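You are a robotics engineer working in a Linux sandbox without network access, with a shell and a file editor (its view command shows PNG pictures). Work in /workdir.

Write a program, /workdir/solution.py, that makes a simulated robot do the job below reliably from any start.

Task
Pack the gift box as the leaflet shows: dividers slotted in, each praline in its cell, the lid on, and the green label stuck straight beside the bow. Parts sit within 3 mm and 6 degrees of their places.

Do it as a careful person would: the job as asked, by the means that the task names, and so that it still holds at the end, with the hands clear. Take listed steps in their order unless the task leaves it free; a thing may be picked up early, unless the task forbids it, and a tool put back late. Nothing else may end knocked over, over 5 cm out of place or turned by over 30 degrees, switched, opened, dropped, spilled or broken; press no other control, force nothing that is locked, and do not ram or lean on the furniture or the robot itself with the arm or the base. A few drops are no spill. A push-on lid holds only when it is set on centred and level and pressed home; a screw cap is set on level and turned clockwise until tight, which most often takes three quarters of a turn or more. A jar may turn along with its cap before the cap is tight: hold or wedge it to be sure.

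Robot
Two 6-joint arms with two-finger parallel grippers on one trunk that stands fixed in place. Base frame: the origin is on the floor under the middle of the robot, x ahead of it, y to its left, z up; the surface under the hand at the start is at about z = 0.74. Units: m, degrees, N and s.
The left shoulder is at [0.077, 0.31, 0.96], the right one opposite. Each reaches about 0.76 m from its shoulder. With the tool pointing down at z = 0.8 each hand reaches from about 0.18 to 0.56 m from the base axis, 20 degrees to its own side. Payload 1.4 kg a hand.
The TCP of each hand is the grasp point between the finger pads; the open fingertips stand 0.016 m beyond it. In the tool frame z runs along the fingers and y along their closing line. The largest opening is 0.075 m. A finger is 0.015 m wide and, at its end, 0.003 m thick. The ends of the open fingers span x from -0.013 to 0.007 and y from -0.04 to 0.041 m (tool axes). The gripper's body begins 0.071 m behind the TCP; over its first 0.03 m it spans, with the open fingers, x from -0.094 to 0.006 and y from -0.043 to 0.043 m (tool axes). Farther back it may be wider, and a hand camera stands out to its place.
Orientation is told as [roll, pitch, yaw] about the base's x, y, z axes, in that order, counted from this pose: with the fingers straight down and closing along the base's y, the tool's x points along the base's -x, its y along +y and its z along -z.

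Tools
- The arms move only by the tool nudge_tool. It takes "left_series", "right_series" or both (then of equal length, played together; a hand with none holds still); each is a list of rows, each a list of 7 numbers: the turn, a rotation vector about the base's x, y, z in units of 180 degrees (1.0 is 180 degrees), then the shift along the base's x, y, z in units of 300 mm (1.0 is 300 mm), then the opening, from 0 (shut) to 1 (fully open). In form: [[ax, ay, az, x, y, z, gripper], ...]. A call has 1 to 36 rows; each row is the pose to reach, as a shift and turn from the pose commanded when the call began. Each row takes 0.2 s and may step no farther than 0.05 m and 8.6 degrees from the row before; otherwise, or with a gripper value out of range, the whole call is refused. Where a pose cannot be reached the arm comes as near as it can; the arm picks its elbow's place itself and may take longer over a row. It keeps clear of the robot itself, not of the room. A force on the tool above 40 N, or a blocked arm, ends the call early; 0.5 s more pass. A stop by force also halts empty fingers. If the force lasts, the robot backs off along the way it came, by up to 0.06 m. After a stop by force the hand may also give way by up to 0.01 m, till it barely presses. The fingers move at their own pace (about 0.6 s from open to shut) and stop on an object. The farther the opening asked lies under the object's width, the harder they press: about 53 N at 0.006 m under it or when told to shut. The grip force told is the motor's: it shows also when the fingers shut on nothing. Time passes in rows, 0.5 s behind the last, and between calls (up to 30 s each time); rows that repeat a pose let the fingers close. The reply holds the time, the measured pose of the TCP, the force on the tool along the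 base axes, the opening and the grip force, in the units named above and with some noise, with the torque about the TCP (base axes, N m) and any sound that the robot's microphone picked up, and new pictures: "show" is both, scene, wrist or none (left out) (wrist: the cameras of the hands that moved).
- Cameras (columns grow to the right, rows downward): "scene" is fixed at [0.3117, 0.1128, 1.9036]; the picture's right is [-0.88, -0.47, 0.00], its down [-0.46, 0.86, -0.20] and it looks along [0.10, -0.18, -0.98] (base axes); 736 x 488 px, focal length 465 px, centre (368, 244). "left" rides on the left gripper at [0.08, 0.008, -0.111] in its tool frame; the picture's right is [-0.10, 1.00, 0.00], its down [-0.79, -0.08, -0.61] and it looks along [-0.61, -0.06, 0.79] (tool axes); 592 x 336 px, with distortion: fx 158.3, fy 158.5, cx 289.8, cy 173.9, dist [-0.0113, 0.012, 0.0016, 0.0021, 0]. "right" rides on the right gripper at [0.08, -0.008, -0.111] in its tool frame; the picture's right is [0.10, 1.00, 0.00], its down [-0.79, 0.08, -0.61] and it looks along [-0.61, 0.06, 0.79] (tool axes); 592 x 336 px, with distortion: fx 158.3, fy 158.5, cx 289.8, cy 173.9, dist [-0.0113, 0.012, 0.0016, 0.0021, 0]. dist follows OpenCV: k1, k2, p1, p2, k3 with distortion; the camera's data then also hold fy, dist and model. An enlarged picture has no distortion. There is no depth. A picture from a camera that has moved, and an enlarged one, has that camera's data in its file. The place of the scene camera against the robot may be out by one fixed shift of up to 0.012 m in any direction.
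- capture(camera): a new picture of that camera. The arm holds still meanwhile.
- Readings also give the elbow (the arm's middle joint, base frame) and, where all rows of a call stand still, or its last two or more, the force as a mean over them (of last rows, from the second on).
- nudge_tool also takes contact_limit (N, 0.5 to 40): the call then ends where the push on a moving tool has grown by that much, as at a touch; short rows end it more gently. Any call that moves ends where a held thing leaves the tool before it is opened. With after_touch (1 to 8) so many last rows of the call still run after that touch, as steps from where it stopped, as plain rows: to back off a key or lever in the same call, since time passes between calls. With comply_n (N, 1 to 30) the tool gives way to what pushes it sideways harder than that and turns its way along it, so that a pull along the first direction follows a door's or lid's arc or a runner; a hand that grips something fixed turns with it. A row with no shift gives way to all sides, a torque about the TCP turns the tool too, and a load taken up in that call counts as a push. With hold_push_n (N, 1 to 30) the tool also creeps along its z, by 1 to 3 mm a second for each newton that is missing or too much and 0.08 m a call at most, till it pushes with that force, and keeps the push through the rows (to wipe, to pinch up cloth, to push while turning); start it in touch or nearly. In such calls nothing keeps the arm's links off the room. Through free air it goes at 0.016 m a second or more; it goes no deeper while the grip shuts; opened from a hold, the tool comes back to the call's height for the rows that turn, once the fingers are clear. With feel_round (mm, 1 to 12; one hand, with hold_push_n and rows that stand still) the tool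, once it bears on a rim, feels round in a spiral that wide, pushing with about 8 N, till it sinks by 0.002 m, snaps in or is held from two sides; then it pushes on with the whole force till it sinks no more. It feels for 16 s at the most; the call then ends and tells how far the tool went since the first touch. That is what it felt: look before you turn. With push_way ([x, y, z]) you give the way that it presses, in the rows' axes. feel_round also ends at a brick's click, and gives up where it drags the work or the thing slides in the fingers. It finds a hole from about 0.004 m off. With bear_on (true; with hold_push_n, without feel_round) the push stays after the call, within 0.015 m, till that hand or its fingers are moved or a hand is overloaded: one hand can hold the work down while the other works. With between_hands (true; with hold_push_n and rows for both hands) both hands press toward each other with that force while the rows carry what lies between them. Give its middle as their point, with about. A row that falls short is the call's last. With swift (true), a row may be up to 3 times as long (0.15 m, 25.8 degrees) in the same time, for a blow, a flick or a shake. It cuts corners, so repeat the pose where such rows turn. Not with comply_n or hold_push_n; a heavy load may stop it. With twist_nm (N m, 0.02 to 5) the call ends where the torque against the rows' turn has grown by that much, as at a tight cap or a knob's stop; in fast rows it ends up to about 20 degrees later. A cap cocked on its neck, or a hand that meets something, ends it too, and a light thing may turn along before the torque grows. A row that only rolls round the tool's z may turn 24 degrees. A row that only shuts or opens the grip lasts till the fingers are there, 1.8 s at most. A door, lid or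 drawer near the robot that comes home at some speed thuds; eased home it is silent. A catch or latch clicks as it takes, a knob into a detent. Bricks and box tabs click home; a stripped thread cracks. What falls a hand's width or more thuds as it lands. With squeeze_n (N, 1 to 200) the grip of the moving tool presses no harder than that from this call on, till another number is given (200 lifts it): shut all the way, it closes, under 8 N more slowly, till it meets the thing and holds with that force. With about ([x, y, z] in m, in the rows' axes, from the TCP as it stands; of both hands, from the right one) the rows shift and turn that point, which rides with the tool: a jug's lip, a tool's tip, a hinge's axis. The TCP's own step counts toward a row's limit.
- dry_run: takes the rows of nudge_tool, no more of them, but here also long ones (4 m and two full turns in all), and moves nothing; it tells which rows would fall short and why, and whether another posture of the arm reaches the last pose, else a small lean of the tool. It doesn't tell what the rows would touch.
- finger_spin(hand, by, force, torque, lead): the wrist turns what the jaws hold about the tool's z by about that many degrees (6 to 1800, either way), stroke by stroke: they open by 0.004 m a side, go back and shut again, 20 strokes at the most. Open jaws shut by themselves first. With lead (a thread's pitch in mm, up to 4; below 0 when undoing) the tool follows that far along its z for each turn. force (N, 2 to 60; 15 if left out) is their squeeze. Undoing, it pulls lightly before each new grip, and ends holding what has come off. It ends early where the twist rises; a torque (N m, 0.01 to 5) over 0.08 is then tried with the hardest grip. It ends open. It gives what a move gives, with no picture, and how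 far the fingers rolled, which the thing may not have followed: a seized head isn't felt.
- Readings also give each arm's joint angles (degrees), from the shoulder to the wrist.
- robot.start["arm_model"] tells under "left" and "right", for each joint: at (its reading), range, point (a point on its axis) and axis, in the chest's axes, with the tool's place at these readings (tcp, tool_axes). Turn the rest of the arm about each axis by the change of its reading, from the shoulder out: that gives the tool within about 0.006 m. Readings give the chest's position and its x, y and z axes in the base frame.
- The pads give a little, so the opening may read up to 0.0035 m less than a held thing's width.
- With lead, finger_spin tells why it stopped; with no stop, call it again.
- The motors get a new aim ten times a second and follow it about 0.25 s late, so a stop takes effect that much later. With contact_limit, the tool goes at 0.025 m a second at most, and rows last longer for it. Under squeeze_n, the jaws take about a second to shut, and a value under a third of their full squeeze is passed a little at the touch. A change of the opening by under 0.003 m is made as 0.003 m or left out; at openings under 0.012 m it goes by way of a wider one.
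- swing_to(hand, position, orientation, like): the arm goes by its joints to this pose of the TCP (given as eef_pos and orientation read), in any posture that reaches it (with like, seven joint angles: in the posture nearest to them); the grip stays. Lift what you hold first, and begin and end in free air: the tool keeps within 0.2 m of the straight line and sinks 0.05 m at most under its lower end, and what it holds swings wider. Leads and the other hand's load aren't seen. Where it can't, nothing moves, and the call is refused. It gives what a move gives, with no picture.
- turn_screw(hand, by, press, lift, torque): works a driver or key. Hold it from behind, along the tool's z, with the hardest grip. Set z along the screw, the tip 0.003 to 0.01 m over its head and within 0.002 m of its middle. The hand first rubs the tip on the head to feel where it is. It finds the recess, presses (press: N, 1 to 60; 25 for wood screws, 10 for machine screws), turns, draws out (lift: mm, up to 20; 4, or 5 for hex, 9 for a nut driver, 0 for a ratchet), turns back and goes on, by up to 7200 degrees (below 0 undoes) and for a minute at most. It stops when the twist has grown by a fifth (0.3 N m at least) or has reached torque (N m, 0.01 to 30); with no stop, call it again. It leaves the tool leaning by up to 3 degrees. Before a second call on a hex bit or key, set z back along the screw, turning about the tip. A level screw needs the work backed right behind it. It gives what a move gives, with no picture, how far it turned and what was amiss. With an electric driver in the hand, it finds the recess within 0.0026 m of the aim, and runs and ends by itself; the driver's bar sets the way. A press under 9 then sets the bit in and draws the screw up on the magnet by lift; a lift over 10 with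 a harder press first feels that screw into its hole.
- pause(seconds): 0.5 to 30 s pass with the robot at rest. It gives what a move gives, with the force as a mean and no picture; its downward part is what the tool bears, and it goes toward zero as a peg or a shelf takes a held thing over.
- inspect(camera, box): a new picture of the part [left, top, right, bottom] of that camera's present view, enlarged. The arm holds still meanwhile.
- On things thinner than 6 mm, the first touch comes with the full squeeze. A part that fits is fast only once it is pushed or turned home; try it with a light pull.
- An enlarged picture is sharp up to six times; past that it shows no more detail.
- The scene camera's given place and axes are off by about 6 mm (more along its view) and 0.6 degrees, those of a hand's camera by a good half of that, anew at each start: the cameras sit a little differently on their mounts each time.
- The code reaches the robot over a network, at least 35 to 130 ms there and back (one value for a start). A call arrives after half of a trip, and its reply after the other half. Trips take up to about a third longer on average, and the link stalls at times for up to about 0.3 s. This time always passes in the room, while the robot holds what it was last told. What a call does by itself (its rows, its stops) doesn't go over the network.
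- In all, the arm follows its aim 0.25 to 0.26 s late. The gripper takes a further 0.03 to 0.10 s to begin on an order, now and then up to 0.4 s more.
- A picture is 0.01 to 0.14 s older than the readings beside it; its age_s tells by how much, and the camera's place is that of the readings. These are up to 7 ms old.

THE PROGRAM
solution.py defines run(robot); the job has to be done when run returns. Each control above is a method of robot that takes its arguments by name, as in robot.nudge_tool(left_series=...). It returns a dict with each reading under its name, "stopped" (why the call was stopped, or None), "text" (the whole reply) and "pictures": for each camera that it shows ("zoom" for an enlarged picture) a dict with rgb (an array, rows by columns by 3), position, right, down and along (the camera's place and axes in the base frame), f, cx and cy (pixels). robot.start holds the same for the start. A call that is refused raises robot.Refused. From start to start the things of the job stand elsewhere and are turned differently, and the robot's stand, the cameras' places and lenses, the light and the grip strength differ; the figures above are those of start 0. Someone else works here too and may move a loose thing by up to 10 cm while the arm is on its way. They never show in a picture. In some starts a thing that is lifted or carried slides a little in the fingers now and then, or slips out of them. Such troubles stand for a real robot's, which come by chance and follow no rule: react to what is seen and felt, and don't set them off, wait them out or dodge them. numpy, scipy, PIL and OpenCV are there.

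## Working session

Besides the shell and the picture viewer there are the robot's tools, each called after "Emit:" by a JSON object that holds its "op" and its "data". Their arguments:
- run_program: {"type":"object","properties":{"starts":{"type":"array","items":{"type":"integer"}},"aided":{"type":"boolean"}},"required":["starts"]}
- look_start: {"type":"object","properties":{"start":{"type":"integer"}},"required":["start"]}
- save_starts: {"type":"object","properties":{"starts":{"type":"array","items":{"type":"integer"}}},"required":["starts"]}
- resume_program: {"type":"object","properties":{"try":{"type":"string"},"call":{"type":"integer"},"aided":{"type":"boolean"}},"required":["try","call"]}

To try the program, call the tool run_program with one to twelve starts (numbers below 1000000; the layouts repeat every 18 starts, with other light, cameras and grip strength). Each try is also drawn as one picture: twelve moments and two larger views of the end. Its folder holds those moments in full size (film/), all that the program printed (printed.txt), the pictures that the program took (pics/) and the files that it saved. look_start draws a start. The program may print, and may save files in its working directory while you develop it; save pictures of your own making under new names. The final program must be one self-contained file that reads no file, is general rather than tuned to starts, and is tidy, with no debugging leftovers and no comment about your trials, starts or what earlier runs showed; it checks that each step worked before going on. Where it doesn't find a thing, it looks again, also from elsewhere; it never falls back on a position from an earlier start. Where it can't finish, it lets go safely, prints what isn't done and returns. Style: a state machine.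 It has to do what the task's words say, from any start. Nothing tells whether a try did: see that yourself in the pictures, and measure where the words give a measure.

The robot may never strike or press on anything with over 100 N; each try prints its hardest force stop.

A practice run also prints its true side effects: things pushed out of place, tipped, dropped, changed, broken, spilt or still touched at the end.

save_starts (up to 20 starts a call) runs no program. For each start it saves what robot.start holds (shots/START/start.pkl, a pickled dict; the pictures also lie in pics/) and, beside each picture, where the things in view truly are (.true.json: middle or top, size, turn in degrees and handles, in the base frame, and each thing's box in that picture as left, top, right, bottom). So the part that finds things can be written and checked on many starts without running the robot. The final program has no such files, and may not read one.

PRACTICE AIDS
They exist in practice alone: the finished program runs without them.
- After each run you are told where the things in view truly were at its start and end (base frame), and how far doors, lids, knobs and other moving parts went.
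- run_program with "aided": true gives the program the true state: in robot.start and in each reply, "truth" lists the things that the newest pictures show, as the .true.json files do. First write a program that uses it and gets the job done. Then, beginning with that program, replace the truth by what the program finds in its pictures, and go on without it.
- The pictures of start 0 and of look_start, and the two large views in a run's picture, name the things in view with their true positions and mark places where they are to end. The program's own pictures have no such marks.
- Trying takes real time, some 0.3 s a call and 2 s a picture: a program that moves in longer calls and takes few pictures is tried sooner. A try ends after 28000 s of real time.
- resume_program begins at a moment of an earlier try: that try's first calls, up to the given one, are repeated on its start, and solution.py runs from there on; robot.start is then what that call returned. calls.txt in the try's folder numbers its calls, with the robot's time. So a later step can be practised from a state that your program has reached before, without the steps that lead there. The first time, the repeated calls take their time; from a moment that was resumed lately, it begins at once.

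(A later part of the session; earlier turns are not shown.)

```bash
cd /workdir; cat src/c_vision.py src/d_parts.py
```

```text
# ---------------------------------------------------------------------------- pictures

# Ranges of log(red / green), log(blue / green) and lightness against the picture's bright parts.
COLOURS = {
    "any": ((-9, 9), (-9, 9), (-1, 9)),
    "hand": ((-0.25, 0.25), (-0.5, 0.3), (-1, 0.55)),
    "reddish": ((0.33, 9), (-0.5, 0.4)),
    "maroon": ((0.33, 9), (-0.14, 0.4), (-1, 0.52)),
    "lining": ((0.74, 9), (-0.3, 0.4), (-1, 0.3)),
    "veiled": ((0.12, 9), (-0.12, 0.4), (-1, 0.62)),
    "gold": ((0.0, 0.5), (-9, -0.68)),
    "wood": ((0.2, 0.62), (-0.68, -0.24)),
    "label": ((-9, -0.38), (-9, -0.7)),
    "dark": ((0.07, 0.3), (-0.27, 0.0), (-1, 0.38)),
    "milk": ((0.2, 0.46), (-0.46, -0.19), (0.12, 0.62)),
    "brown": ((0.18, 0.7), (-0.6, -0.03)),
    "cream": ((-0.03, 0.11), (-0.3, -0.12), (0.55, 9)),
    "pink": ((0.3, 0.75), (-0.04, 0.25), (0.36, 9)),
    "green": ((-0.42, -0.15), (-0.8, -0.35)),
    "red": ((1.05, 9), (-9, 9)),
}


class View:
    """An undistorted picture with its camera's pose and soft masks of the parts' colours."""

    def __init__(self, picture, camera=None, tool=None, opening=FULL_OPENING, gains=1.0):
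        self.rgb = (picture["rgb"] * gains).astype(np.float32)
        self.size = np.array(self.rgb.shape[1::-1])
        self.focal = picture["f"]
        self.centre = np.array([picture["cx"], picture["cy"]]) - 0.5
        self.camera = stated_camera(picture) if camera is None else camera
        self.tool, self.opening = tool, opening
        NOTE_VIEW(self, picture, gains)  #DEV
        soft = cv2.GaussianBlur(self.rgb, (0, 0), 0.8) + 4
        self.u, self.v = np.log(soft[..., 0] / soft[..., 1]), np.log(soft[..., 2] / soft[..., 1])
        self.light = soft.mean(2) / np.percentile(soft[::4, ::4].mean(2), 90)
        self.masks = {}

    def pixels(self, seen):
        return seen[..., :2] / np.maximum(seen[..., 2:], 1e-3) * self.focal + self.centre

    def project(self, points):
        return self.pixels(apply(inv(self.camera), points))

    def holds(self, pixels, border=0):
        return ((pixels >= border) & (pixels <= self.size - 1 - border)).all(-1)

    @staticmethod
    def sample(image, pixels):
        pixels = pixels.astype(np.float32)
        return cv2.remap(image, pixels[..., 0], pixels[..., 1], cv2.INTER_LINEAR)

    def mask(self, name):
        """A colour's soft mask; 'not a b' is whatever shows neither colour."""
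        if name not in self.masks:
            first, *others = name.split()
            self.masks[name] = (np.prod([1 - self.mask(other) for other in others], axis=0)
                                if first == "not" else self.tinted(*COLOURS[first]))
        return self.masks[name]

    def tinted(self, u, v, light=(0, 9)):
        """How well each pixel lies within these ranges of redness, blueness and lightness."""
        mask = 1.0
        for image, (low, high), soft in ((self.u, u, 0.03), (self.v, v, 0.03), (self.light, light, 0.03)):
            mask = mask * ramp(image, low - soft, low + soft) * ramp(-image, -high - soft, -high + soft)
        return mask

    @cached_property
    def clear(self):
        """What the camera's own hand does not hide."""
        clear = np.ones(self.rgb.shape[:2], np.float32)
        for body in hand_bodies(self.opening) if self.tool is not None else ():
            cv2.fillConvexPoly(clear, cv2.convexHull(self.project(apply(self.tool, body)).astype(np.int32)), 0)
        return cv2.erode(clear, np.ones((9, 9)))


def stated_camera(picture):
    left, _, right = np.linalg.svd(np.array([picture["right"], picture["down"], picture["along"]]).T)
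    camera = pose(picture["position"])
    camera[:3, :3] = left @ right
    return camera


def edge(start, end, inward, step=0.002, trim=0.002):
    """Rows of (point, direction, way to the inside) along a straight edge of a model."""
    start, end = np.array(start, float), np.array(end, float)
    length, direction = norm(end - start), unit(end - start)
    along = np.linspace(trim, length - trim, max(1, int(length / step)))[:, None]
    return np.hstack([start + along * direction, np.tile([*direction, *inward], (len(along), 1))])


def outline(corners, eye, step=0.002):
    """The edges that bound a convex body as seen from the eye."""
    middle = corners.mean(0)
    forward = unit(middle - eye)
    across = np.linalg.svd(forward[None])[2][1:]
    flat = (corners - eye) @ across.T / ((corners - eye) @ forward)[:, None]
    ring = corners[cv2.convexHull(flat.astype(np.float32), returnPoints=False).ravel()]
    return np.vstack([edge(a, b, middle - a, step, min(step, norm(b - a)) / 2)
                      for a, b in zip(ring, np.roll(ring, 1, axis=0))])


def find_steps(view, pixels, normals, inside, outside, reach):
    """Along each normal, the place where the inside colour gives way to the outside one."""
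    offsets = np.arange(-reach - 4, reach + 4.01, 0.5)
    lines = pixels[:, None] + normals[:, None] * offsets[:, None]
    count, rows = len(offsets) - 16, np.arange(len(pixels))

    def moved(values, by):
        return values[:, 8 + by:8 + by + count]
    inner, outer, colours = (view.sample(image, lines) for image in (inside, outside, view.rgb))
    match = np.minimum(moved(inner, -6) + moved(inner, -4), moved(outer, 4) + moved(outer, 6)) / 2
    contrast = norm(moved(colours, 2) - moved(colours, -2), axis=2)
    score = (match > 0.5) * match * contrast / (contrast + 15) * (1 - 0.3 * np.abs(offsets[8:-8]) / reach)
    best = score.argmax(1)
    profile = colours[rows[:, None], best[:, None] + np.arange(3, 14)]
    change = profile[:, -1] - profile[:, 0]
    slope = np.maximum((np.diff(profile, axis=1) * change[:, None]).sum(2), 0) ** 2
    offset = offsets[best + 8] + slope @ (np.arange(10) / 2 - 2.25) / (slope.sum(1) + 1e-9)
    found = pixels + normals * offset[:, None]
    return found, (score[rows, best] > 0) & view.holds(found, 4) & (norm(change, axis=1) > 8)


@dataclass
class Fit:
    pose: np.ndarray
    covariance: np.ndarray
    hits: int
    share: float


def as_vector(frame):
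    return np.r_[frame[:3, 3], rotation_vector(frame)]


def track(view, model, guess, spread, reaches=(16, 8, 4, 2, 2), start=None):
    """Fits a model's edges to a picture, given a guess with this spread in its own axes.

    model(eye) lists (edge rows, inside colour, outside colour) as seen from the eye.
    """
    prior = inv(view.camera) @ guess
    seen, stiffness = prior if start is None else inv(view.camera) @ start, np.diag(1 / np.square(spread))
    for reach in reaches:
        matches, total = [], 0
        for rows, inside, outside in model(inv(seen)[:3, 3]):
            pixels, ahead, inward = (view.pixels(apply(seen, rows[:, :3] + 1e-4 * step))
                                     for step in (0, rows[:, 3:6], unit(rows[:, 6:9])))
            normals = unit(ahead - pixels)[:, ::-1] * [1, -1]
            normals *= np.sign(((pixels - inward) * normals).sum(1))[:, None]
            found, good = find_steps(view, pixels, normals, view.mask(inside), view.mask(outside), reach)
            shown = view.holds(pixels, 4) & (view.sample(view.clear, pixels[None])[0] > 0.5)
            matches.append(np.hstack([rows[:, :3], found, normals])[good & shown])
            total += shown.sum()
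        points, found, normals = np.split(np.vstack(matches), [3, 5], axis=1)
        for turn in range(6):
            scale = max(0.4, 0.4 * reach / 2 ** turn, reach / 10)
            moved = apply(seen, points)
            misses = ((view.pixels(moved) - found) * normals).sum(1)
            by_shift = np.c_[normals, -(normals * moved[:, :2]).sum(1) / moved[:, 2]]
            by_shift = by_shift * (view.focal / moved[:, 2:]) @ seen[:3, :3]
            slopes = np.c_[by_shift, np.radians(np.cross(points, by_shift))]
            weights = 1 / (1 + (misses / scale) ** 2) ** 2 / (6 * scale ** 2)
            curvature = slopes.T @ (slopes * weights[:, None]) + stiffness
            step = np.linalg.solve(curvature, slopes.T @ (weights * misses) + stiffness @ as_vector(inv(prior) @ seen))
            seen = seen @ pose(-step[:3], -step[3:])
    hits = int((np.abs(misses) < 0.9).sum())
    TRACE(view, points, found, misses, seen)  #DEV
    return Fit(view.camera @ seen, inv(curvature), hits, hits / max(total, 20))


def search(view, pattern, area, yaws, cell=0.003):
    """Where a flat pattern shows best on the table: (score, pose).

    The pattern lists (colour, height, weight, region(x, y)); area is (x0, x1, y0, y1).
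    """
    radius, layers = pattern
    x, y = np.meshgrid(np.arange(area[0] - radius, area[1] + radius, cell),
                       np.arange(area[2] - radius, area[3] + radius, cell), indexing="ij")
    maps = []
    for colour, height, _, _ in layers:
        pixels = view.project(np.stack([x, y, np.full_like(x, TABLE + height)], -1))
        maps.append(view.sample(view.mask(colour) * view.clear, pixels))
    steps = np.arange(-int(radius / cell), int(radius / cell) + 1) * cell
    u, v = np.meshgrid(steps, steps, indexing="ij")
    scores = []
    for yaw in np.radians(yaws):
        local = u * np.cos(yaw) + v * np.sin(yaw), v * np.cos(yaw) - u * np.sin(yaw)
        regions = [region(*local).astype(np.float32) for _, _, _, region in layers]
        scores.append(sum(cv2.filter2D(image, -1, region * layer[2] / region.sum())
                          for image, region, layer in zip(maps, regions, layers)))
    scores = np.array(scores) * ((x >= area[0]) & (x <= area[1]) & (y >= area[2]) & (y <= area[3]))
    way, i, j = np.unravel_index(scores.argmax(), scores.shape)
    return float(scores.max()), pose((x[i, j], y[i, j], TABLE), UP * yaws[way])


def spots(view, rings, height, area, cell=0.003):
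    """Round things at this height above the table: (score, position) of each one.

    rings lists (colour, radius, weight); they are circles that face the camera.
    """
    x, y = np.meshgrid(np.arange(area[0], area[1], cell), np.arange(area[2], area[3], cell), indexing="ij")
    seen = apply(inv(view.camera), np.stack([x, y, np.full_like(x, TABLE + height)], -1)).astype(np.float32)
    right = unit(np.cross(seen, [0, 1, 0]))
    down = unit(np.cross(seen, right))
    score = 0
    for colour, radius, weight in rings:
        mask = view.mask(colour) * view.clear
        for angle in np.radians(np.arange(0, 360, 40)):
            pixels = view.pixels(seen + radius * (np.cos(angle) * right + np.sin(angle) * down))
            score = score + view.sample(mask, pixels) * weight / 9
    score = cv2.GaussianBlur(score, (0, 0), 0.5) * view.holds(view.pixels(seen), 8) * (seen[..., 2] > 0.05)
    found = []
    while score.max() > 0.55:
        k = np.unravel_index(score.argmax(), score.shape)
        near = np.hypot(x - x[k], y - y[k]) < 0.024
        peak = near * np.maximum(score - 0.8 * score[k], 0)
        found.append((float(score[k]), np.array([np.average(x, weights=peak), np.average(y, weights=peak), TABLE])))
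        score[near] = 0
    return found


def within(length, width, x0=0.0, y0=0.0):
    return lambda x, y: (np.abs(x - x0) <= length / 2) & (np.abs(y - y0) <= width / 2)


def band(length, width, thickness):
    outer, inner = within(length, width), within(length - 2 * thickness, width - 2 * thickness)
    return lambda x, y: outer(x, y) & ~inner(x, y)


def around(point, radius):
    return point[0] - radius, point[0] + radius, point[1] - radius, point[1] + radius


# ---------------------------------------------------------------------------- the parts

TABLE = 0.74
BOX_LENGTH, BOX_WIDTH, BOX_HEIGHT, WALL, FLOOR, PITCH = 0.239, 0.082, 0.030, 0.003, 0.004, 0.039
DIVIDER_HEIGHT, DIVIDER_THICKNESS, RACK_HEIGHT = 0.016, 0.002, 0.010
LABEL_LENGTH, LABEL_WIDTH, DISPENSER_HEIGHT = 0.06, 0.05, 0.076


@dataclass(eq=False)
class Shape:
    """A kind of thing. Its frame lies in the middle of its underside."""
    name: str
    size: tuple
    edges: callable
    pattern: tuple = None
    share: float = 0.45

    @cached_property
    def corners(self):
        return cuboid(*self.size)


def cuboid(length, width, height, foot=0.0):
    return np.array([(x * length / 2, y * width / 2, foot + z * height)
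                     for x in (-1, 1) for y in (-1, 1) for z in (0, 1)])


def hand_bodies(opening):
    """Corner points of the convex pieces of the two fingers, in the tool's frame."""
    levels = [[(x, opening / 2 + y, z) for x in (0.006, back) for y in (0, thickness)]
              for z, back, thickness in FINGER_SECTIONS]
    return [np.array(a + b) * [1, side, 1] for side in (-1, 1) for a, b in zip(levels, levels[1:])]


def finger_edges(_eye):
    """The outline of the fully open fingertips, in the tool's frame."""
    rows = []
    for side in (-1, 1):
        y = FULL_OPENING / 2
        for start, end, inward, step in (
                ((0.006, y + 0.0034, 0.013), (0.006, y + 0.0068, -0.006), (0, -1, 0), 0.001),
                ((0.005, y, 0.0156), (-0.004, y, 0.0156), (0, 1, 0), 0.001),
                ((-0.0062, y, 0.0141), (-0.017, y, 0.0023), (0, 1, 0), 0.001),
                ((0.006, y + 0.0016, 0.016), (0.006, y + 0.0024, 0.016), (0, 0, -1), 0.0004)):
            rows.append(edge(*np.array([start, end, inward]) * [1, side, 1], step, 0))
    return [(np.vstack(rows), "hand", "not hand")]


def pinching_edges(eye):
    """The outline of the nearer fingertip on a thin plate, as seen from the side."""
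    y = np.sign(eye[1]) * 0.003
    corners = np.array([(0.006, y, -0.02), (0.006, y, FINGERTIP), (-0.005, y, FINGERTIP), (-0.029, y, -0.009)])
    return [(np.vstack([edge(a, b, corners.mean(0) - a, 0.0007, 0.0015) for a, b in zip(corners, corners[1:])]),
             "hand", "not hand")]


def box_edges(eye):
    """The box's outline, the inner edge of its rim and the borders of its golden floor."""
    outer, rims, floor, rim = [outline(BOX.corners, eye)], [], [], UP * BOX_HEIGHT
    for k in range(4):
        out, along = rot_z(90 * k)[:3, :2].T

        def side(a, b, height, inward):
            return edge(out * a - along * b + height, out * a + along * b + height, inward)
        a, b = np.roll([BOX_LENGTH / 2 - WALL, BOX_WIDTH / 2 - WALL], k)
        if eye @ out > a:
            floor.append(side(a, b, rim, out))
        elif eye @ out < a - 0.15 * eye[2]:
            rims.append(side(a, b, rim, -UP))
            rows = side(a, b, UP * FLOOR, UP)
            sight = rows[:, :3] + (eye - rows[:, :3]) * (BOX_HEIGHT - FLOOR) / (eye[2] - FLOOR)
            shown = (np.abs(sight[:, :2]) < [BOX_LENGTH / 2 - WALL, BOX_WIDTH / 2 - WALL]).all(1)
            floor.append(rows[shown & (np.abs(wrap(rows[:, :3] @ along, PITCH)) > 0.008)])
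    return [(np.vstack(rows), inside, outside) for rows, inside, outside in (
        (outer, "reddish", "not reddish"), (rims, "lining", "not lining"), (floor, "reddish", "gold")) if rows]


def rack_edges(eye):
    return [(outline(RACK.corners, eye), "wood", "not wood gold")]


def label_edges(eye):
    return [(outline(LABEL.corners, eye, 0.001), "label", "not label")]


def label_front_edges(_eye):
    """The label's far edge and the sides next to it, in a frame on that edge."""
    half = LABEL_WIDTH / 2
    rows = [edge((-0.012, y, 0), (0, y, 0), (0, -y, 0), 0.0005, 0.001) for y in (-half, half)]
    return [(np.vstack(rows + [edge((0, -half, 0), (0, half, 0), (-1, 0, 0), 0.001)]), "label", "not label")]


BOX = Shape("box", (BOX_LENGTH, BOX_WIDTH, BOX_HEIGHT), box_edges, (0.14, [
    ("maroon", BOX_HEIGHT, 1.0, band(BOX_LENGTH, BOX_WIDTH, 0.005)),
    ("maroon", BOX_HEIGHT, -0.5, within(0.2, 0.02)),
    ("gold", BOX_HEIGHT / 2, 0.3, within(0.2, 0.05))]), 0.35)
RACK = Shape("rack", (0.15, 0.26, RACK_HEIGHT), rack_edges, (0.17, [
    ("wood", RACK_HEIGHT, 1.0, band(0.15, 0.26, 0.012)),
    ("wood", RACK_HEIGHT, -0.7, band(0.175, 0.285, 0.012))]))
LABEL = Shape("label", (LABEL_LENGTH, LABEL_WIDTH, 0), label_edges, (0.05, [
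    ("label", DISPENSER_HEIGHT, 1.0, band(LABEL_LENGTH, LABEL_WIDTH, 0.008)),
    ("label", DISPENSER_HEIGHT, -0.5, band(LABEL_LENGTH + 0.02, LABEL_WIDTH + 0.02, 0.008)),
    ("label", DISPENSER_HEIGHT, -0.3, within(0.012, 0.02, 0.013))]))


@dataclass(eq=False)
class Divider:
    """A divider with its slot in the rack's frame and its place in the box's frame."""
    length: float
    slot: np.ndarray
    place: np.ndarray

    @property
    def size(self):
        return self.length, DIVIDER_THICKNESS, DIVIDER_HEIGHT

    def edges(self, eye):
        return [(outline(cuboid(*self.size), eye, 0.001), "gold", "not gold")]


LONG_DIVIDER = Divider(0.232, pose((0.054, 0, FLOOR), UP * 90), shift(z=FLOOR))
SHORT_DIVIDERS = [Divider(0.075, shift(-0.029, 0.05 * k, FLOOR), pose((-PITCH * k, 0, FLOOR), UP * 90))
                  for k in (0, 1, -1, 2, -2)]
DIVIDERS = (LONG_DIVIDER, *SHORT_DIVIDERS)

LID_LENGTH, LID_WIDTH, LID_HEIGHT, LID_WALL, RIBBON, BOW = 0.244, 0.087, 0.015, 0.002, 0.016, 0.061
LID_SEAT = shift(z=0.018)


def ribbon_edges(eye):
    """The lid's ribbon, from the bow down to the foot of the nearer side."""
    near, half, top = np.sign(eye[1]) * (LID_WIDTH / 2 + 0.0008), RIBBON / 2, LID_HEIGHT + 0.0005
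    rows = [edge((x, y, top), (x, near, z), (-x, 0, 0), 0.0007, 0.001)
            for x in (-half, half) for y, z in ((0.3 * near, top), (near, 0))]
    end = 0 if abs(eye[1]) > abs(near) else top
    rows.append(edge((-half, near, end), (half, near, end), (0, -near, top - end), 0.0007))
    return [(np.vstack(rows), "gold", "not gold")]


def lid_edges(eye):
    rim = outline(LID.corners, eye, 0.003)
    return [(rim[np.abs(rim[:, 0]) > RIBBON], "not gold", "not gold")] + ribbon_edges(eye)


def package_edges(eye):
    """Both borders of the box's rim as it shows through the clear lid, and the foot of a wall in plain view."""
    rows = []
    for k in range(4):
        out, along = rot_z(90 * k)[:3, :2].T
        a, b = np.roll([BOX_LENGTH / 2, BOX_WIDTH / 2], k)
        plain = eye @ out > a + 0.4 * eye[2]
        for middle, inward in ((out * (a - WALL) + UP * BOX_HEIGHT, out),
                               (out * a, UP) if plain else (out * a + UP * BOX_HEIGHT, -out)):
            rows.append(edge(middle - along * b, middle + along * b, inward, trim=0.005))
    return [(np.vstack(rows), "veiled", "not veiled")]


def bow_pattern(height):
    return [("gold", height, 0.7, within(RIBBON, LID_WIDTH)), ("gold", height + 0.01, 0.3, within(BOW, RIBBON))]


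LID = Shape("lid", (LID_LENGTH, LID_WIDTH, LID_HEIGHT), lid_edges, (
    0.08, bow_pattern(LID_HEIGHT) + [("gold", LID_HEIGHT, -2.0, band(0.12, 0.12, 0.012))]))
PACKAGE = Shape("closed box", (LID_LENGTH, LID_WIDTH, LID_SEAT[2, 3] + LID_HEIGHT), package_edges, (
    0.14, bow_pattern(BOX_HEIGHT)[:1] + [("veiled", BOX_HEIGHT, 0.7, band(BOX_LENGTH, BOX_WIDTH, 0.005))]), 0.35)
LABEL_PLACE, LABEL_FRONT = pose((0.0748, 0, PACKAGE.size[2] + 0.0013), UP * 90), shift(LABEL_LENGTH / 2)


def turned(profile, sides=28):
    """Corner points of a body with these (radius, height) pairs, given in millimetres."""
    angles = np.radians(90 + np.arange(sides) * 360 / sides)
    return np.array([(r * np.cos(a), r * np.sin(a), z) for r, z in profile for a in angles]) / 1000


def rounded_block(width, height, radius):
    ball = [rot_z(a)[:3, :3] @ rot_y(b)[:3, 0] for a in range(0, 360, 45) for b in range(-90, 91, 45)]
    return (cuboid(width - 2 * radius, width - 2 * radius, height - 2 * radius, radius)[:, None]
            + radius * np.array(ball)).reshape(-1, 3)


DOME = turned(((13.5, 0), (13.5, 11), (12.4, 16), (9.3, 19.8), (4.5, 21.7), (1, 22)))
NUT = turned(((5.3, 17.5), (5.3, 19.6), (3, 21.6)))


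@dataclass(eq=False)
class Kind:
    """A kind of praline. It has flats every `flats` degrees and looks the same every `period`."""
    name: str
    colour: str
    body: np.ndarray
    width: float = 0.027
    flats: float = 0
    period: float = 0

    def spots(self, view, area):
        if self.colour == "cream":
            return spots(view, (("milk", 0.002, 1.0), ("not cream", 0.0085, -1.0)), 0.021, area)
        return spots(view, ((self.colour, 0.008, 0.75), (self.colour, 0.004, 0.25), (self.colour, 0.02, -1.3),
                            ("label", 0.02, -1.0)), 0.012, area)

    def fit(self, view, guess, spread, yaws=(0,), on_gold=False):
        """Fits the patch of colour first and the exact outline then. A white praline's patch is its nut."""
        white = self.colour == "cream"

        def patch(eye):
            if white:
                return [(outline(NUT, eye, 0.0005), "brown", "not brown")]
            return [(outline(self.body, eye, 0.001), *(("not gold", "gold") if on_gold else (self.colour, "not " + self.colour)))]

        def exact(eye):
            rim = outline(self.body, eye, 0.001)
            return [(rim, "any", "any")] + patch(eye) if white else [(rim, "any", "any" if on_gold else "not " + self.colour)]
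        size = view.focal / norm(guess[:3, 3] - view.camera[:3, 3])
        reaches = [max(2.0, reach * size) for reach in (0.007, 0.004, 0.002, 0.001)]
        rough = max((track(view, patch, guess @ rot_z(yaw), spread, reaches) for yaw in yaws), key=lambda fit: fit.share)
        fit = track(view, exact, at(guess[:3, 3], rough.pose), spread, (reaches[-1], 3, 2), rough.pose)
        fit.share = min(fit.share, 3 * rough.share)
        if self.period > self.flats:
            x, y = np.meshgrid(*[np.linspace(-0.008, 0.008, 33)] * 2)
            top = view.sample(view.light, view.project(apply(fit.pose, np.stack([x, y, np.full_like(x, 0.0208)], -1))))
            fit.pose = fit.pose @ rot_z(90 * (len(yaws) > 1 and top.mean(1).std() > top.mean(0).std()))
        return fit


KINDS = (Kind("dark dome", "dark", DOME),
         Kind("white nut", "cream", turned(((12.8, 0), (13.5, 16.2), (12.3, 18)))),
         Kind("square milk", "milk", rounded_block(0.025, 0.0203, 0.002), 0.025, 90, 180),
         Kind("pink fluted", "pink", DOME * (1.01, 1.01, 1)),
         Kind("green pistachio", "green", turned(((14.4, 0), (14.4, 16.2), (11.6, 20.3)), 6), 0.025, 60, 60),
         Kind("red dome", "red", DOME))


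@dataclass(eq=False)
class Praline:
    kind: Kind
    pose: np.ndarray
    staged: bool = False
    size = (0.029, 0.029, 0.022)


# The leaflet's back row from left to right, then its front row; places are in the box's frame.
CELLS = ([Praline(kind, shift((k - 2.5) * PITCH, PITCH / 2, FLOOR)) for k, kind in enumerate(KINDS)]
         + [Praline(kind, shift((k - 2.5) * PITCH, -PITCH / 2, FLOOR)) for k, kind in enumerate(KINDS[::-1])])
```

```bash
cd /workdir; cat src/e_calib.py src/f_room.py src/g_cell.py
```

```text
# ---------------------------------------------------------------------------- calibration

TABLE_HUE = (0.02, -0.15)
FINGERTIPS = np.array([(0.006, y, z) for y in (-0.045, 0.045) for z in (0.016, -0.012)])


def calibrate_mount(arm):
    """Finds the camera's true place on the hand from the look of the open fingertips, if it can."""
    view = arm.look(apply(arm.pose, FINGERTIPS))
    tool, view.tool = view.tool, None
    fit = track(view, finger_edges, tool, [0.005] * 3 + [0.3] * 3, (30, 16, 8, 4, 2))
    LOG("mount %.2f" % fit.share, V(inv(tool) @ fit.pose))  #DEV
    if fit.share > 0.7:
        arm.mount = inv(fit.pose) @ view.camera
    return fit.share > 0.7


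def balance_colours(arm):
    """Scales the camera's colours so that the table, which fills most of this view, looks as usual."""
    arm.gains = np.ones(3)
    view = arm.look([(x, y, TABLE) for x in (0.25, 0.42) for y in (-0.15, 0.15)], 0)
    bright = view.light > np.percentile(view.light, 40)
    gains = np.exp([TABLE_HUE[0] - np.median(view.u[bright]), 0, TABLE_HUE[1] - np.median(view.v[bright])])
    arm.gains = gains / gains.mean()


def calibrate_joints(arm, sightings, box, box_spread):
    """Finds the arm's errors with which all sightings agree on one box that stands on the table.

    The errors are joint offsets and a displacement, which together leave the TCP nearly right in
    the middle of the work area. A sighting is (joint readings, box in the tool's frame, covariance).
    Returns the box's pose and how far the sightings, but for the worst, are off it.
    """
    scale = np.r_[0.7, 1, 1, 2.5, 2, 2.5, [0.004] * 3, box_spread]
    whiteners = [inv(np.linalg.cholesky(4 * covariance + np.diag([0.001] * 3 + [0.25] * 3) ** 2))
                 for _, _, covariance in sightings]
    middle = arm.stated.inverse(arm.facing((0.42, 0.1 * arm.stated.side, 0.86), 10))

    def unpack(x):
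        moved = arm.stated.forward(middle + x[:6]) - arm.stated.forward(middle)
        return Kinematics(arm.stated.side, x[6:9] - moved[:3, 3]), box @ pose((x[9], x[10], 0), UP * x[11])

    def errors(x):
        model, placed = unpack(x)
        return np.array([as_vector(inv(model.forward(q + x[:6]) @ seen) @ placed) for q, seen, _ in sightings])

    def misses(y):
        scaled = [white @ error for white, error in zip(whiteners, errors(y * scale))]
        return np.concatenate([y] + [miss / (1 + miss @ miss / 12) ** 0.25 for miss in scaled])
    x = least_squares(misses, np.zeros(12), max_nfev=30).x * scale
    (arm.model, placed), arm.offsets = unpack(x), x[:6]
    return placed, float(np.sort(norm(errors(x)[:, :3], axis=1))[-2])


# ---------------------------------------------------------------------------- keeping clear


@dataclass
class Solid:
    """An upright block with rounded vertical edges that stands on its frame's origin."""
    frame: np.ndarray
    size: tuple
    radius: float = 0.0

    def distance(self, points):
        local = (points - self.frame[:3, 3]) @ self.frame[:3, :3]
        flat = np.abs(local[:, :2]) - np.array(self.size[:2]) / 2 + self.radius
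        beside = norm(np.maximum(flat, 0), axis=1) + np.minimum(flat.max(1), 0) - self.radius
        above = local[:, 2] - self.size[2]
        return np.hypot(np.maximum(beside, 0), np.maximum(above, 0)) + np.minimum(np.maximum(beside, above), 0)


TABLE_TOP = Solid(shift(z=TABLE), (9, 9, 0))
ROBOT_BASE = Solid(shift(z=TABLE), (0.33, 0.85, 0.113))


@lru_cache(maxsize=None)
def hand_spheres(opening):
    """The hand as rows of (x, y, z, radius) in the tool's frame."""
    depths, backs, thicknesses = FINGER_SECTIONS[::-1].T
    rows = []
    for z in (FINGERTIP, 0.011, 0.006, 0.0, -0.008, -0.018, -0.03, -0.048, -0.068):
        back, thickness = np.interp(z, depths, backs), np.interp(z, depths, thicknesses)
        for x in np.linspace(0.006, back, 3 + int(-back / 0.012)):
            rows += [(x, side * (opening / 2 + y), z, 0) for side in (-1, 1) for y in (0, thickness)]
    rows += [(x, y, -0.086, 0.016) for x in (-0.08, -0.044, -0.008) for y in (-0.03, 0, 0.03)]
    rows += [(-0.044, 0, z, 0.04) for z in (-0.13, -0.17)]
    rows += [(x, 0, -0.121, 0.008) for x in (0.02, 0.04, 0.06)] + [(0.088, 0, -0.121, 0.018)]
    return np.array(rows)


def clearance(tool, spheres, solids):
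    points = apply(tool, spheres[:, :3])
    return min((solid.distance(points) - spheres[:, 3]).min() for solid in solids)


def crowding(room, wanted):
    """What it costs to have less room than wanted; touching is out of the question."""
    return np.inf if room < 0.0005 else 4 * max(1 - room / wanted, 0) ** 2


def best_of(options, cost):
    """The lowest total cost and its choice. An option is (base cost, *choice); cost(*choice) adds to it."""
    lowest, best = np.inf, None
    for base, *choice in sorted(options, key=lambda option: option[0]):
        if base >= lowest:
            break
        total = base + cost(*choice)
        if total < lowest:
            lowest, best = total, choice
    return lowest, best


def cheapest(options, cost, what):
    best = best_of(options, cost)[1]
    if best is None:
        raise Setback("there is no way to " + what)
    return best[0] if len(best) == 1 else best


def box_walls(box):
    walls = [(shift(y=side * (BOX_WIDTH - WALL) / 2), (BOX_LENGTH, WALL, BOX_HEIGHT)) for side in (-1, 1)]
    walls += [(shift(x=side * (BOX_LENGTH - WALL) / 2), (WALL, BOX_WIDTH, BOX_HEIGHT)) for side in (-1, 1)]
    return [Solid(box @ frame, size) for frame, size in walls]


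def footprint(thing, frame=np.eye(4), step=0.02):
    """Points all over the underside of a thing, as spheres without a radius."""
    xs, ys = (np.linspace(-side / 2, side / 2, 2 + int(side / step)) for side in thing.size[:2])
    return np.pad(apply(frame, [(x, y, 0.002) for x in xs for y in ys]), ((0, 0), (0, 1)))


def plate_grip(along, depth, tilt, turn):
    """The tool on an upright plate that runs along x, with the fingers' lowest corner at this height."""
    lean = rot_z(turn) @ rot_y(-tilt) @ FINGERS_DOWN @ shift(z=-FINGERTIP)
    return shift(along, 0, depth + 0.006 * abs(np.sin(np.radians(tilt)))) @ lean


def label_grip(pitch):
    """The tool on the label's free end, with the fingers sloping down to it at this angle."""
    return shift(0.012 - LABEL_LENGTH / 2) @ rot_y(pitch - 90) @ rot_z(90) @ FINGERS_DOWN @ shift(z=-FINGERTIP)


def praline_grip(direction, tilt, roll, height, opening):
    """The tool round a praline's axis, with the lowest corner of the open fingers at this height."""
    lean = rot_z(direction) @ rot_y(-tilt) @ rot_z(roll) @ FINGERS_DOWN @ shift(z=0.004 - FINGERTIP)
    corners = [(x, side * (opening / 2 + 0.003), FINGERTIP) for x in (-0.005, 0.006) for side in (-1, 1)]
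    return shift(z=height - apply(lean, corners)[:, 2].min()) @ lean


# ---------------------------------------------------------------------------- the workplace

WORK_AREA = (0.2, 0.84, -0.72, 0.55)
PRALINE_AREA = (0.2, 0.84, -0.3, 0.55)
TRAVEL_HEIGHTS = (0.79, 0.81, 0.84, 0.87, 0.91)
# Where on the table the cameras are aimed, in this order, to search for each thing.
LOOKOUTS = {BOX: ((0.44, -0.12), (0.33, -0.25), (0.45, 0.05), (0.55, -0.2)),
            RACK: ((0.52, -0.42), (0.44, -0.52), (0.6, -0.32)),
            LID: ((0.6, -0.08), (0.5, -0.2), (0.6, 0.08), (0.38, 0.05)),
            PACKAGE: ((0.36, -0.14), (0.44, -0.04), (0.4, -0.26)),
            LABEL: ((0.52, 0.38), (0.44, 0.44), (0.58, 0.28))}


def level(frame):
    return pose(frame[:3, 3], UP * yaw_of(frame))


def raised(frame, by):
    return shift(z=by) @ frame


def resting_pose(arm):
    return arm.facing((0.3, 0.4 * arm.model.side, 0.95), 10)


@dataclass
class Load:
    """What a hand holds: the thing, its frame in the tool's frame and where it is meant to go."""
    arm: Arm
    thing: object
    held: np.ndarray
    goal: object = None

    @property
    def pose(self):
        return self.arm.pose @ self.held

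    def tool(self, frame):
        return frame @ inv(self.held)


class Workplace:
    """The two arms, what they know of the things on the table, and how they look and get about."""

    def __init__(self, robot):
        readings = dict(robot.start)
        self.left, self.right = Arm(robot, readings, "left"), Arm(robot, readings, "right")
        self.known = {}
        self.loose, self.packed, self.slotted = [], [], []
        self.parked, self.load = set(), None

    def solids(self, *without):
        """Everything that the hands must keep clear of, but for the things named."""
        def whole(shape, frame):
            if shape is BOX:
                return box_walls(frame)
            if shape is LABEL:
                return [Solid(at((*apply(frame, (0.038, 0, 0))[:2], TABLE), frame), (0.14, 0.12, DISPENSER_HEIGHT))]
            extra = [Solid(frame, (BOW, 0.02, shape.size[2] + 0.02))] if shape in (LID, PACKAGE) else []
            return [Solid(frame, shape.size)] + extra
        solids = [TABLE_TOP, ROBOT_BASE]
        for shape, frame in self.known.items():
            solids += whole(shape, frame) if shape not in without else []
        for divider in DIVIDERS:
            holder, frame = (BOX, divider.place) if divider in self.slotted else (RACK, divider.slot)
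            if holder in self.known and holder not in without and divider not in without:
                solids.append(Solid(self.known[holder] @ frame, divider.size))
        frames = [praline.pose for praline in self.loose if praline not in without]
        frames += [self.known[BOX] @ cell.pose for cell in self.packed if BOX in self.known and cell not in without]
        return solids + [Solid(frame, Praline.size, 0.0145) for frame in frames]

    def cost(self, arm, tool, opening, solids, wanted=0.012):
        strain = arm.model.strain(tool)
        return strain if np.isinf(strain) else strain + crowding(clearance(tool, hand_spheres(opening), solids), wanted)

    def travel(self, arm, target, lowest=0.81, alone=True):
        """Goes up, across by the joints and down again, as low as the hand and its load stay clear."""
        if alone:
            self.park(self.right if arm is self.left else self.left)
        self.parked.discard(arm.name)
        spheres, solids, start = hand_spheres(round(arm.opening, 3)), self.solids(), arm.pose
        if self.load and self.load.arm is arm:
            spheres, solids = np.vstack([spheres, footprint(self.load.thing, self.load.held)]), self.solids(self.load.thing)
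        for height in [height for height in TRAVEL_HEIGHTS if height >= lowest]:
            above, over = (raised(end, max(height - end[2, 3], 0)) for end in (start, target))
            up, down = arm.model.line(start, above, 0.02), arm.model.line(over, target, 0.02)
            count = int(max(np.abs(down[0] - up[-1]).max() / 5, gap(above, over)[0] / 0.04)) + 1
            across = np.linspace(up[-1], arm.model.line(over, over, 1)[0], count + 1)
            if min(clearance(arm.model.forward(q), spheres, solids) for q in across) > 0.012:
                break
        arm.follow([*up, *across[1:], *down])

    def park(self, arm):
        if arm.name not in self.parked:
            self.travel(arm, resting_pose(arm), 0.84, alone=False)
            self.parked.add(arm.name)

    def viewpoint(self, arm, point, distance, tilt=0, turn=0):
        """A pose from which the camera sees a point this far ahead of the fingers."""
        solids = self.solids()
        options = [(extra / 30, arm.facing(point, tilt + extra, turn) @ shift(z=-distance)) for extra in range(0, 64, 4)]
        return cheapest(options, lambda tool: self.cost(arm, tool, FULL_OPENING, solids, 0.04), "look from there")

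    def overview(self, arm, point, distance=0.24):
        """Goes to take a wide picture of the table around a point."""
        self.travel(arm, self.viewpoint(arm, (*point[:2], TABLE), distance))
        return arm.look(apply(arm.pose, [(x, y, 0.24) for x in (0.1, -0.14) for y in (-0.27, 0.27)]), 0)

    def arm_for(self, point):
        return self.left if point[1] > 0.04 and self.left.calibrated else self.right

    def recognise(self, view, shape, area, yaw=0):
        """The fit of a thing that stands somewhere in this area, if the picture shows it."""
        score, guess = search(view, shape.pattern, area, np.arange(-90, 90, 4) + yaw)
        guess = raised(guess, DISPENSER_HEIGHT if shape is LABEL else 0)
        fit = track(view, shape.edges, guess, [0.015] * 3 + [4] * 3, (24, 12, 6, 3, 2))
        LOG("recognise", shape.name, "%.2f %.2f" % (score, fit.share), V(fit.pose))  #DEV
        return fit if score > 0.55 and fit.share > shape.share else None

    def find(self, shape):
        """Searches the table for a thing, beginning where it was last seen."""
        last = self.known.get(shape)
        for point in ([] if last is None else [last[:2, 3]]) + list(LOOKOUTS[shape]):
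            view = self.overview(self.arm_for(point), point)
            fit = self.recognise(view, shape, WORK_AREA, 0 if last is None else yaw_of(last))
            if fit:
                self.known[shape] = level(fit.pose)
                return self.known[shape]
        raise Setback("the %s is not to be seen" % shape.name)

    def measure(self, arm, shape, view=None):
        """Measures a known thing from where the arm is. Returns how far it is from where it was."""
        last = self.known[shape]
        view = view or arm.look(apply(last, shape.corners))
        fit = track(view, shape.edges, last, [0.005] * 3 + [1.5] * 3, (16, 8, 4, 2, 2))
        LOG("measure", shape.name, "%.2f" % fit.share, V(fit.pose))  #DEV
        if fit.share < 0.55 or gap(fit.pose, last)[0] > 0.005:
            afresh = self.recognise(view, shape, around(last[:3, 3], 0.12), yaw_of(last))
            fit = afresh if afresh and afresh.share > fit.share else fit
        if fit.share < shape.share:
            raise Setback("the %s is not where it was" % shape.name)
        self.known[shape] = fit.pose
        return norm(apply(fit.pose, shape.corners) - apply(last, shape.corners), axis=1).max()

    def hover(self, arm, shape, target):
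        """Goes to target(), a pose that depends on where a thing is, until a look shows the thing there."""
        for _ in range(5):
            self.travel(arm, target())
            if self.measure(arm, shape) < 0.008:
                return
        raise Setback("the %s keeps moving" % shape.name)

    def approach(self, arm, shape, grip, opening):
        """Brings the open fingers to a grip on a known thing, after a last look from just above."""
        arm.grip = opening / FULL_OPENING
        self.hover(arm, shape, lambda: raised(self.known[shape] @ grip, 0.03))
        target = self.known[shape] @ grip
        arm.line(raised(target, 0.018), raised(target, 0.001), step=0.008)
        arm.settle(target, 0.001, 0.0012, 4)

    def let_go(self, arm, opening, rise=0.04):
        self.load = None
        arm.open_to(opening)
        arm.line(raised(arm.pose, 0.015), raised(arm.pose, rise), step=0.008)

    def note_pralines(self, view, area=PRALINE_AREA):
        """Brings the list of loose pralines up to date for the part of the table in this picture."""
        def shown(point):
            pixels = view.project(cuboid(0.04, 0.04, 0.025) + point)
            return (area[0] < point[0] - 0.01 < area[1] - 0.02 and area[2] < point[1] - 0.01 < area[3] - 0.02
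                    and view.holds(pixels, 4).all() and view.sample(view.clear, pixels[None]).all())
        solids = [Solid(frame, (*shape.size[:2], 1)) for shape, frame in self.known.items() if shape in (BOX, RACK)]
        fresh = []
        for _, point, kind in sorted(((*spot, kind) for kind in KINDS for spot in kind.spots(view, area)),
                                     key=lambda spot: -spot[0]):
            if (all(solid.distance(point[None])[0] > 0.006 for solid in solids)
                    and all(norm(point - other.pose[:3, 3]) > 0.02 for other in fresh)):
                same = [old for old in self.loose if old.kind is kind and norm(point - old.pose[:3, 3]) < 0.018]
                fresh.append(same[0] if same and same[0] not in fresh else Praline(kind, pose(point)))
        self.loose = fresh + [old for old in self.loose if not shown(old.pose[:3, 3])
                              and all(gap(old.pose, new.pose)[0] > 0.022 for new in fresh)]

    def measure_praline(self, arm, praline):
        """Measures a loose praline from close by. Returns how far it is from where it was."""
        last, kind = praline.pose, praline.kind
        view = arm.look(apply(last, cuboid(*praline.size)), 0.03)
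        near = [point for _, point in kind.spots(view, around(last[:3, 3], 0.03))]
        point = min(near, key=lambda point: norm(point - last[:3, 3]), default=last[:3, 3])
        fit = kind.fit(view, at((*point[:2], last[2, 3]), level(last)), (0.01, 0.01, 0.003, 2, 2, 15 if kind.flats else 0.1),
                       np.arange(0, kind.flats or 1, 15))
        LOG("praline", kind.name, len(near), "%.2f" % fit.share, V(fit.pose))  #DEV
        if fit.share < 0.3:
            self.note_pralines(self.overview(arm, last[:2, 3], 0.2))
            raise Setback("the %s praline is not where it was" % kind.name)
        praline.pose = level(fit.pose)
        return gap(praline.pose, last)[0]

    def calibrate(self, arm):
        """Learns the arm's camera and joints from its own fingers and from five looks at the box."""
        side = arm.model.side
        arm.open_to(FULL_OPENING)
        self.travel(arm, at((0.36, 0.1 * side, 1.0), rot_y(-15) @ FINGERS_DOWN))
        balance_colours(arm)
        for point in ((0.25, 0.22), (0.27, 0.36), (0.26, 0.08), (0.3, 0.48)):
            self.travel(arm, at((point[0], point[1] * side, 0.88), FINGERS_DOWN))
            if calibrate_mount(arm):
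                break
        else:
            raise Setback("the fingertips are not seen clearly")
        first = BOX not in self.known
        box = self.find(BOX) if first else self.known[BOX]
        box, sightings = at((*box[:2, 3], TABLE), level(box)), []
        for tilt, turn in ((10, 0), (30, -50), (5, 55), (35, 35), (5, -35)):
            self.travel(arm, self.viewpoint(arm, box[:3, 3], 0.21, tilt, turn) @ shift(x=0.03))
            view = arm.look(apply(box, BOX.corners), 0.03)
            fit = self.recognise(view, BOX, around(box[:3, 3], 0.12), yaw_of(box))
            if fit:
                sightings.append((arm.model.inverse(view.tool) - arm.offsets, inv(view.tool) @ fit.pose, fit.covariance))
        if len(sightings) >= 4:
            box, error = calibrate_joints(arm, sightings, box, (0.03, 0.03, 5) if first else (0.003, 0.003, 0.5))
            LOG("calibrated", arm.name, arm.offsets, V(box), "%.1f" % (error * 1e3))  #DEV
            self.known[BOX], arm.calibrated = box, error < 0.004
        if not arm.calibrated:
            raise Setback("the looks at the box do not agree")
```

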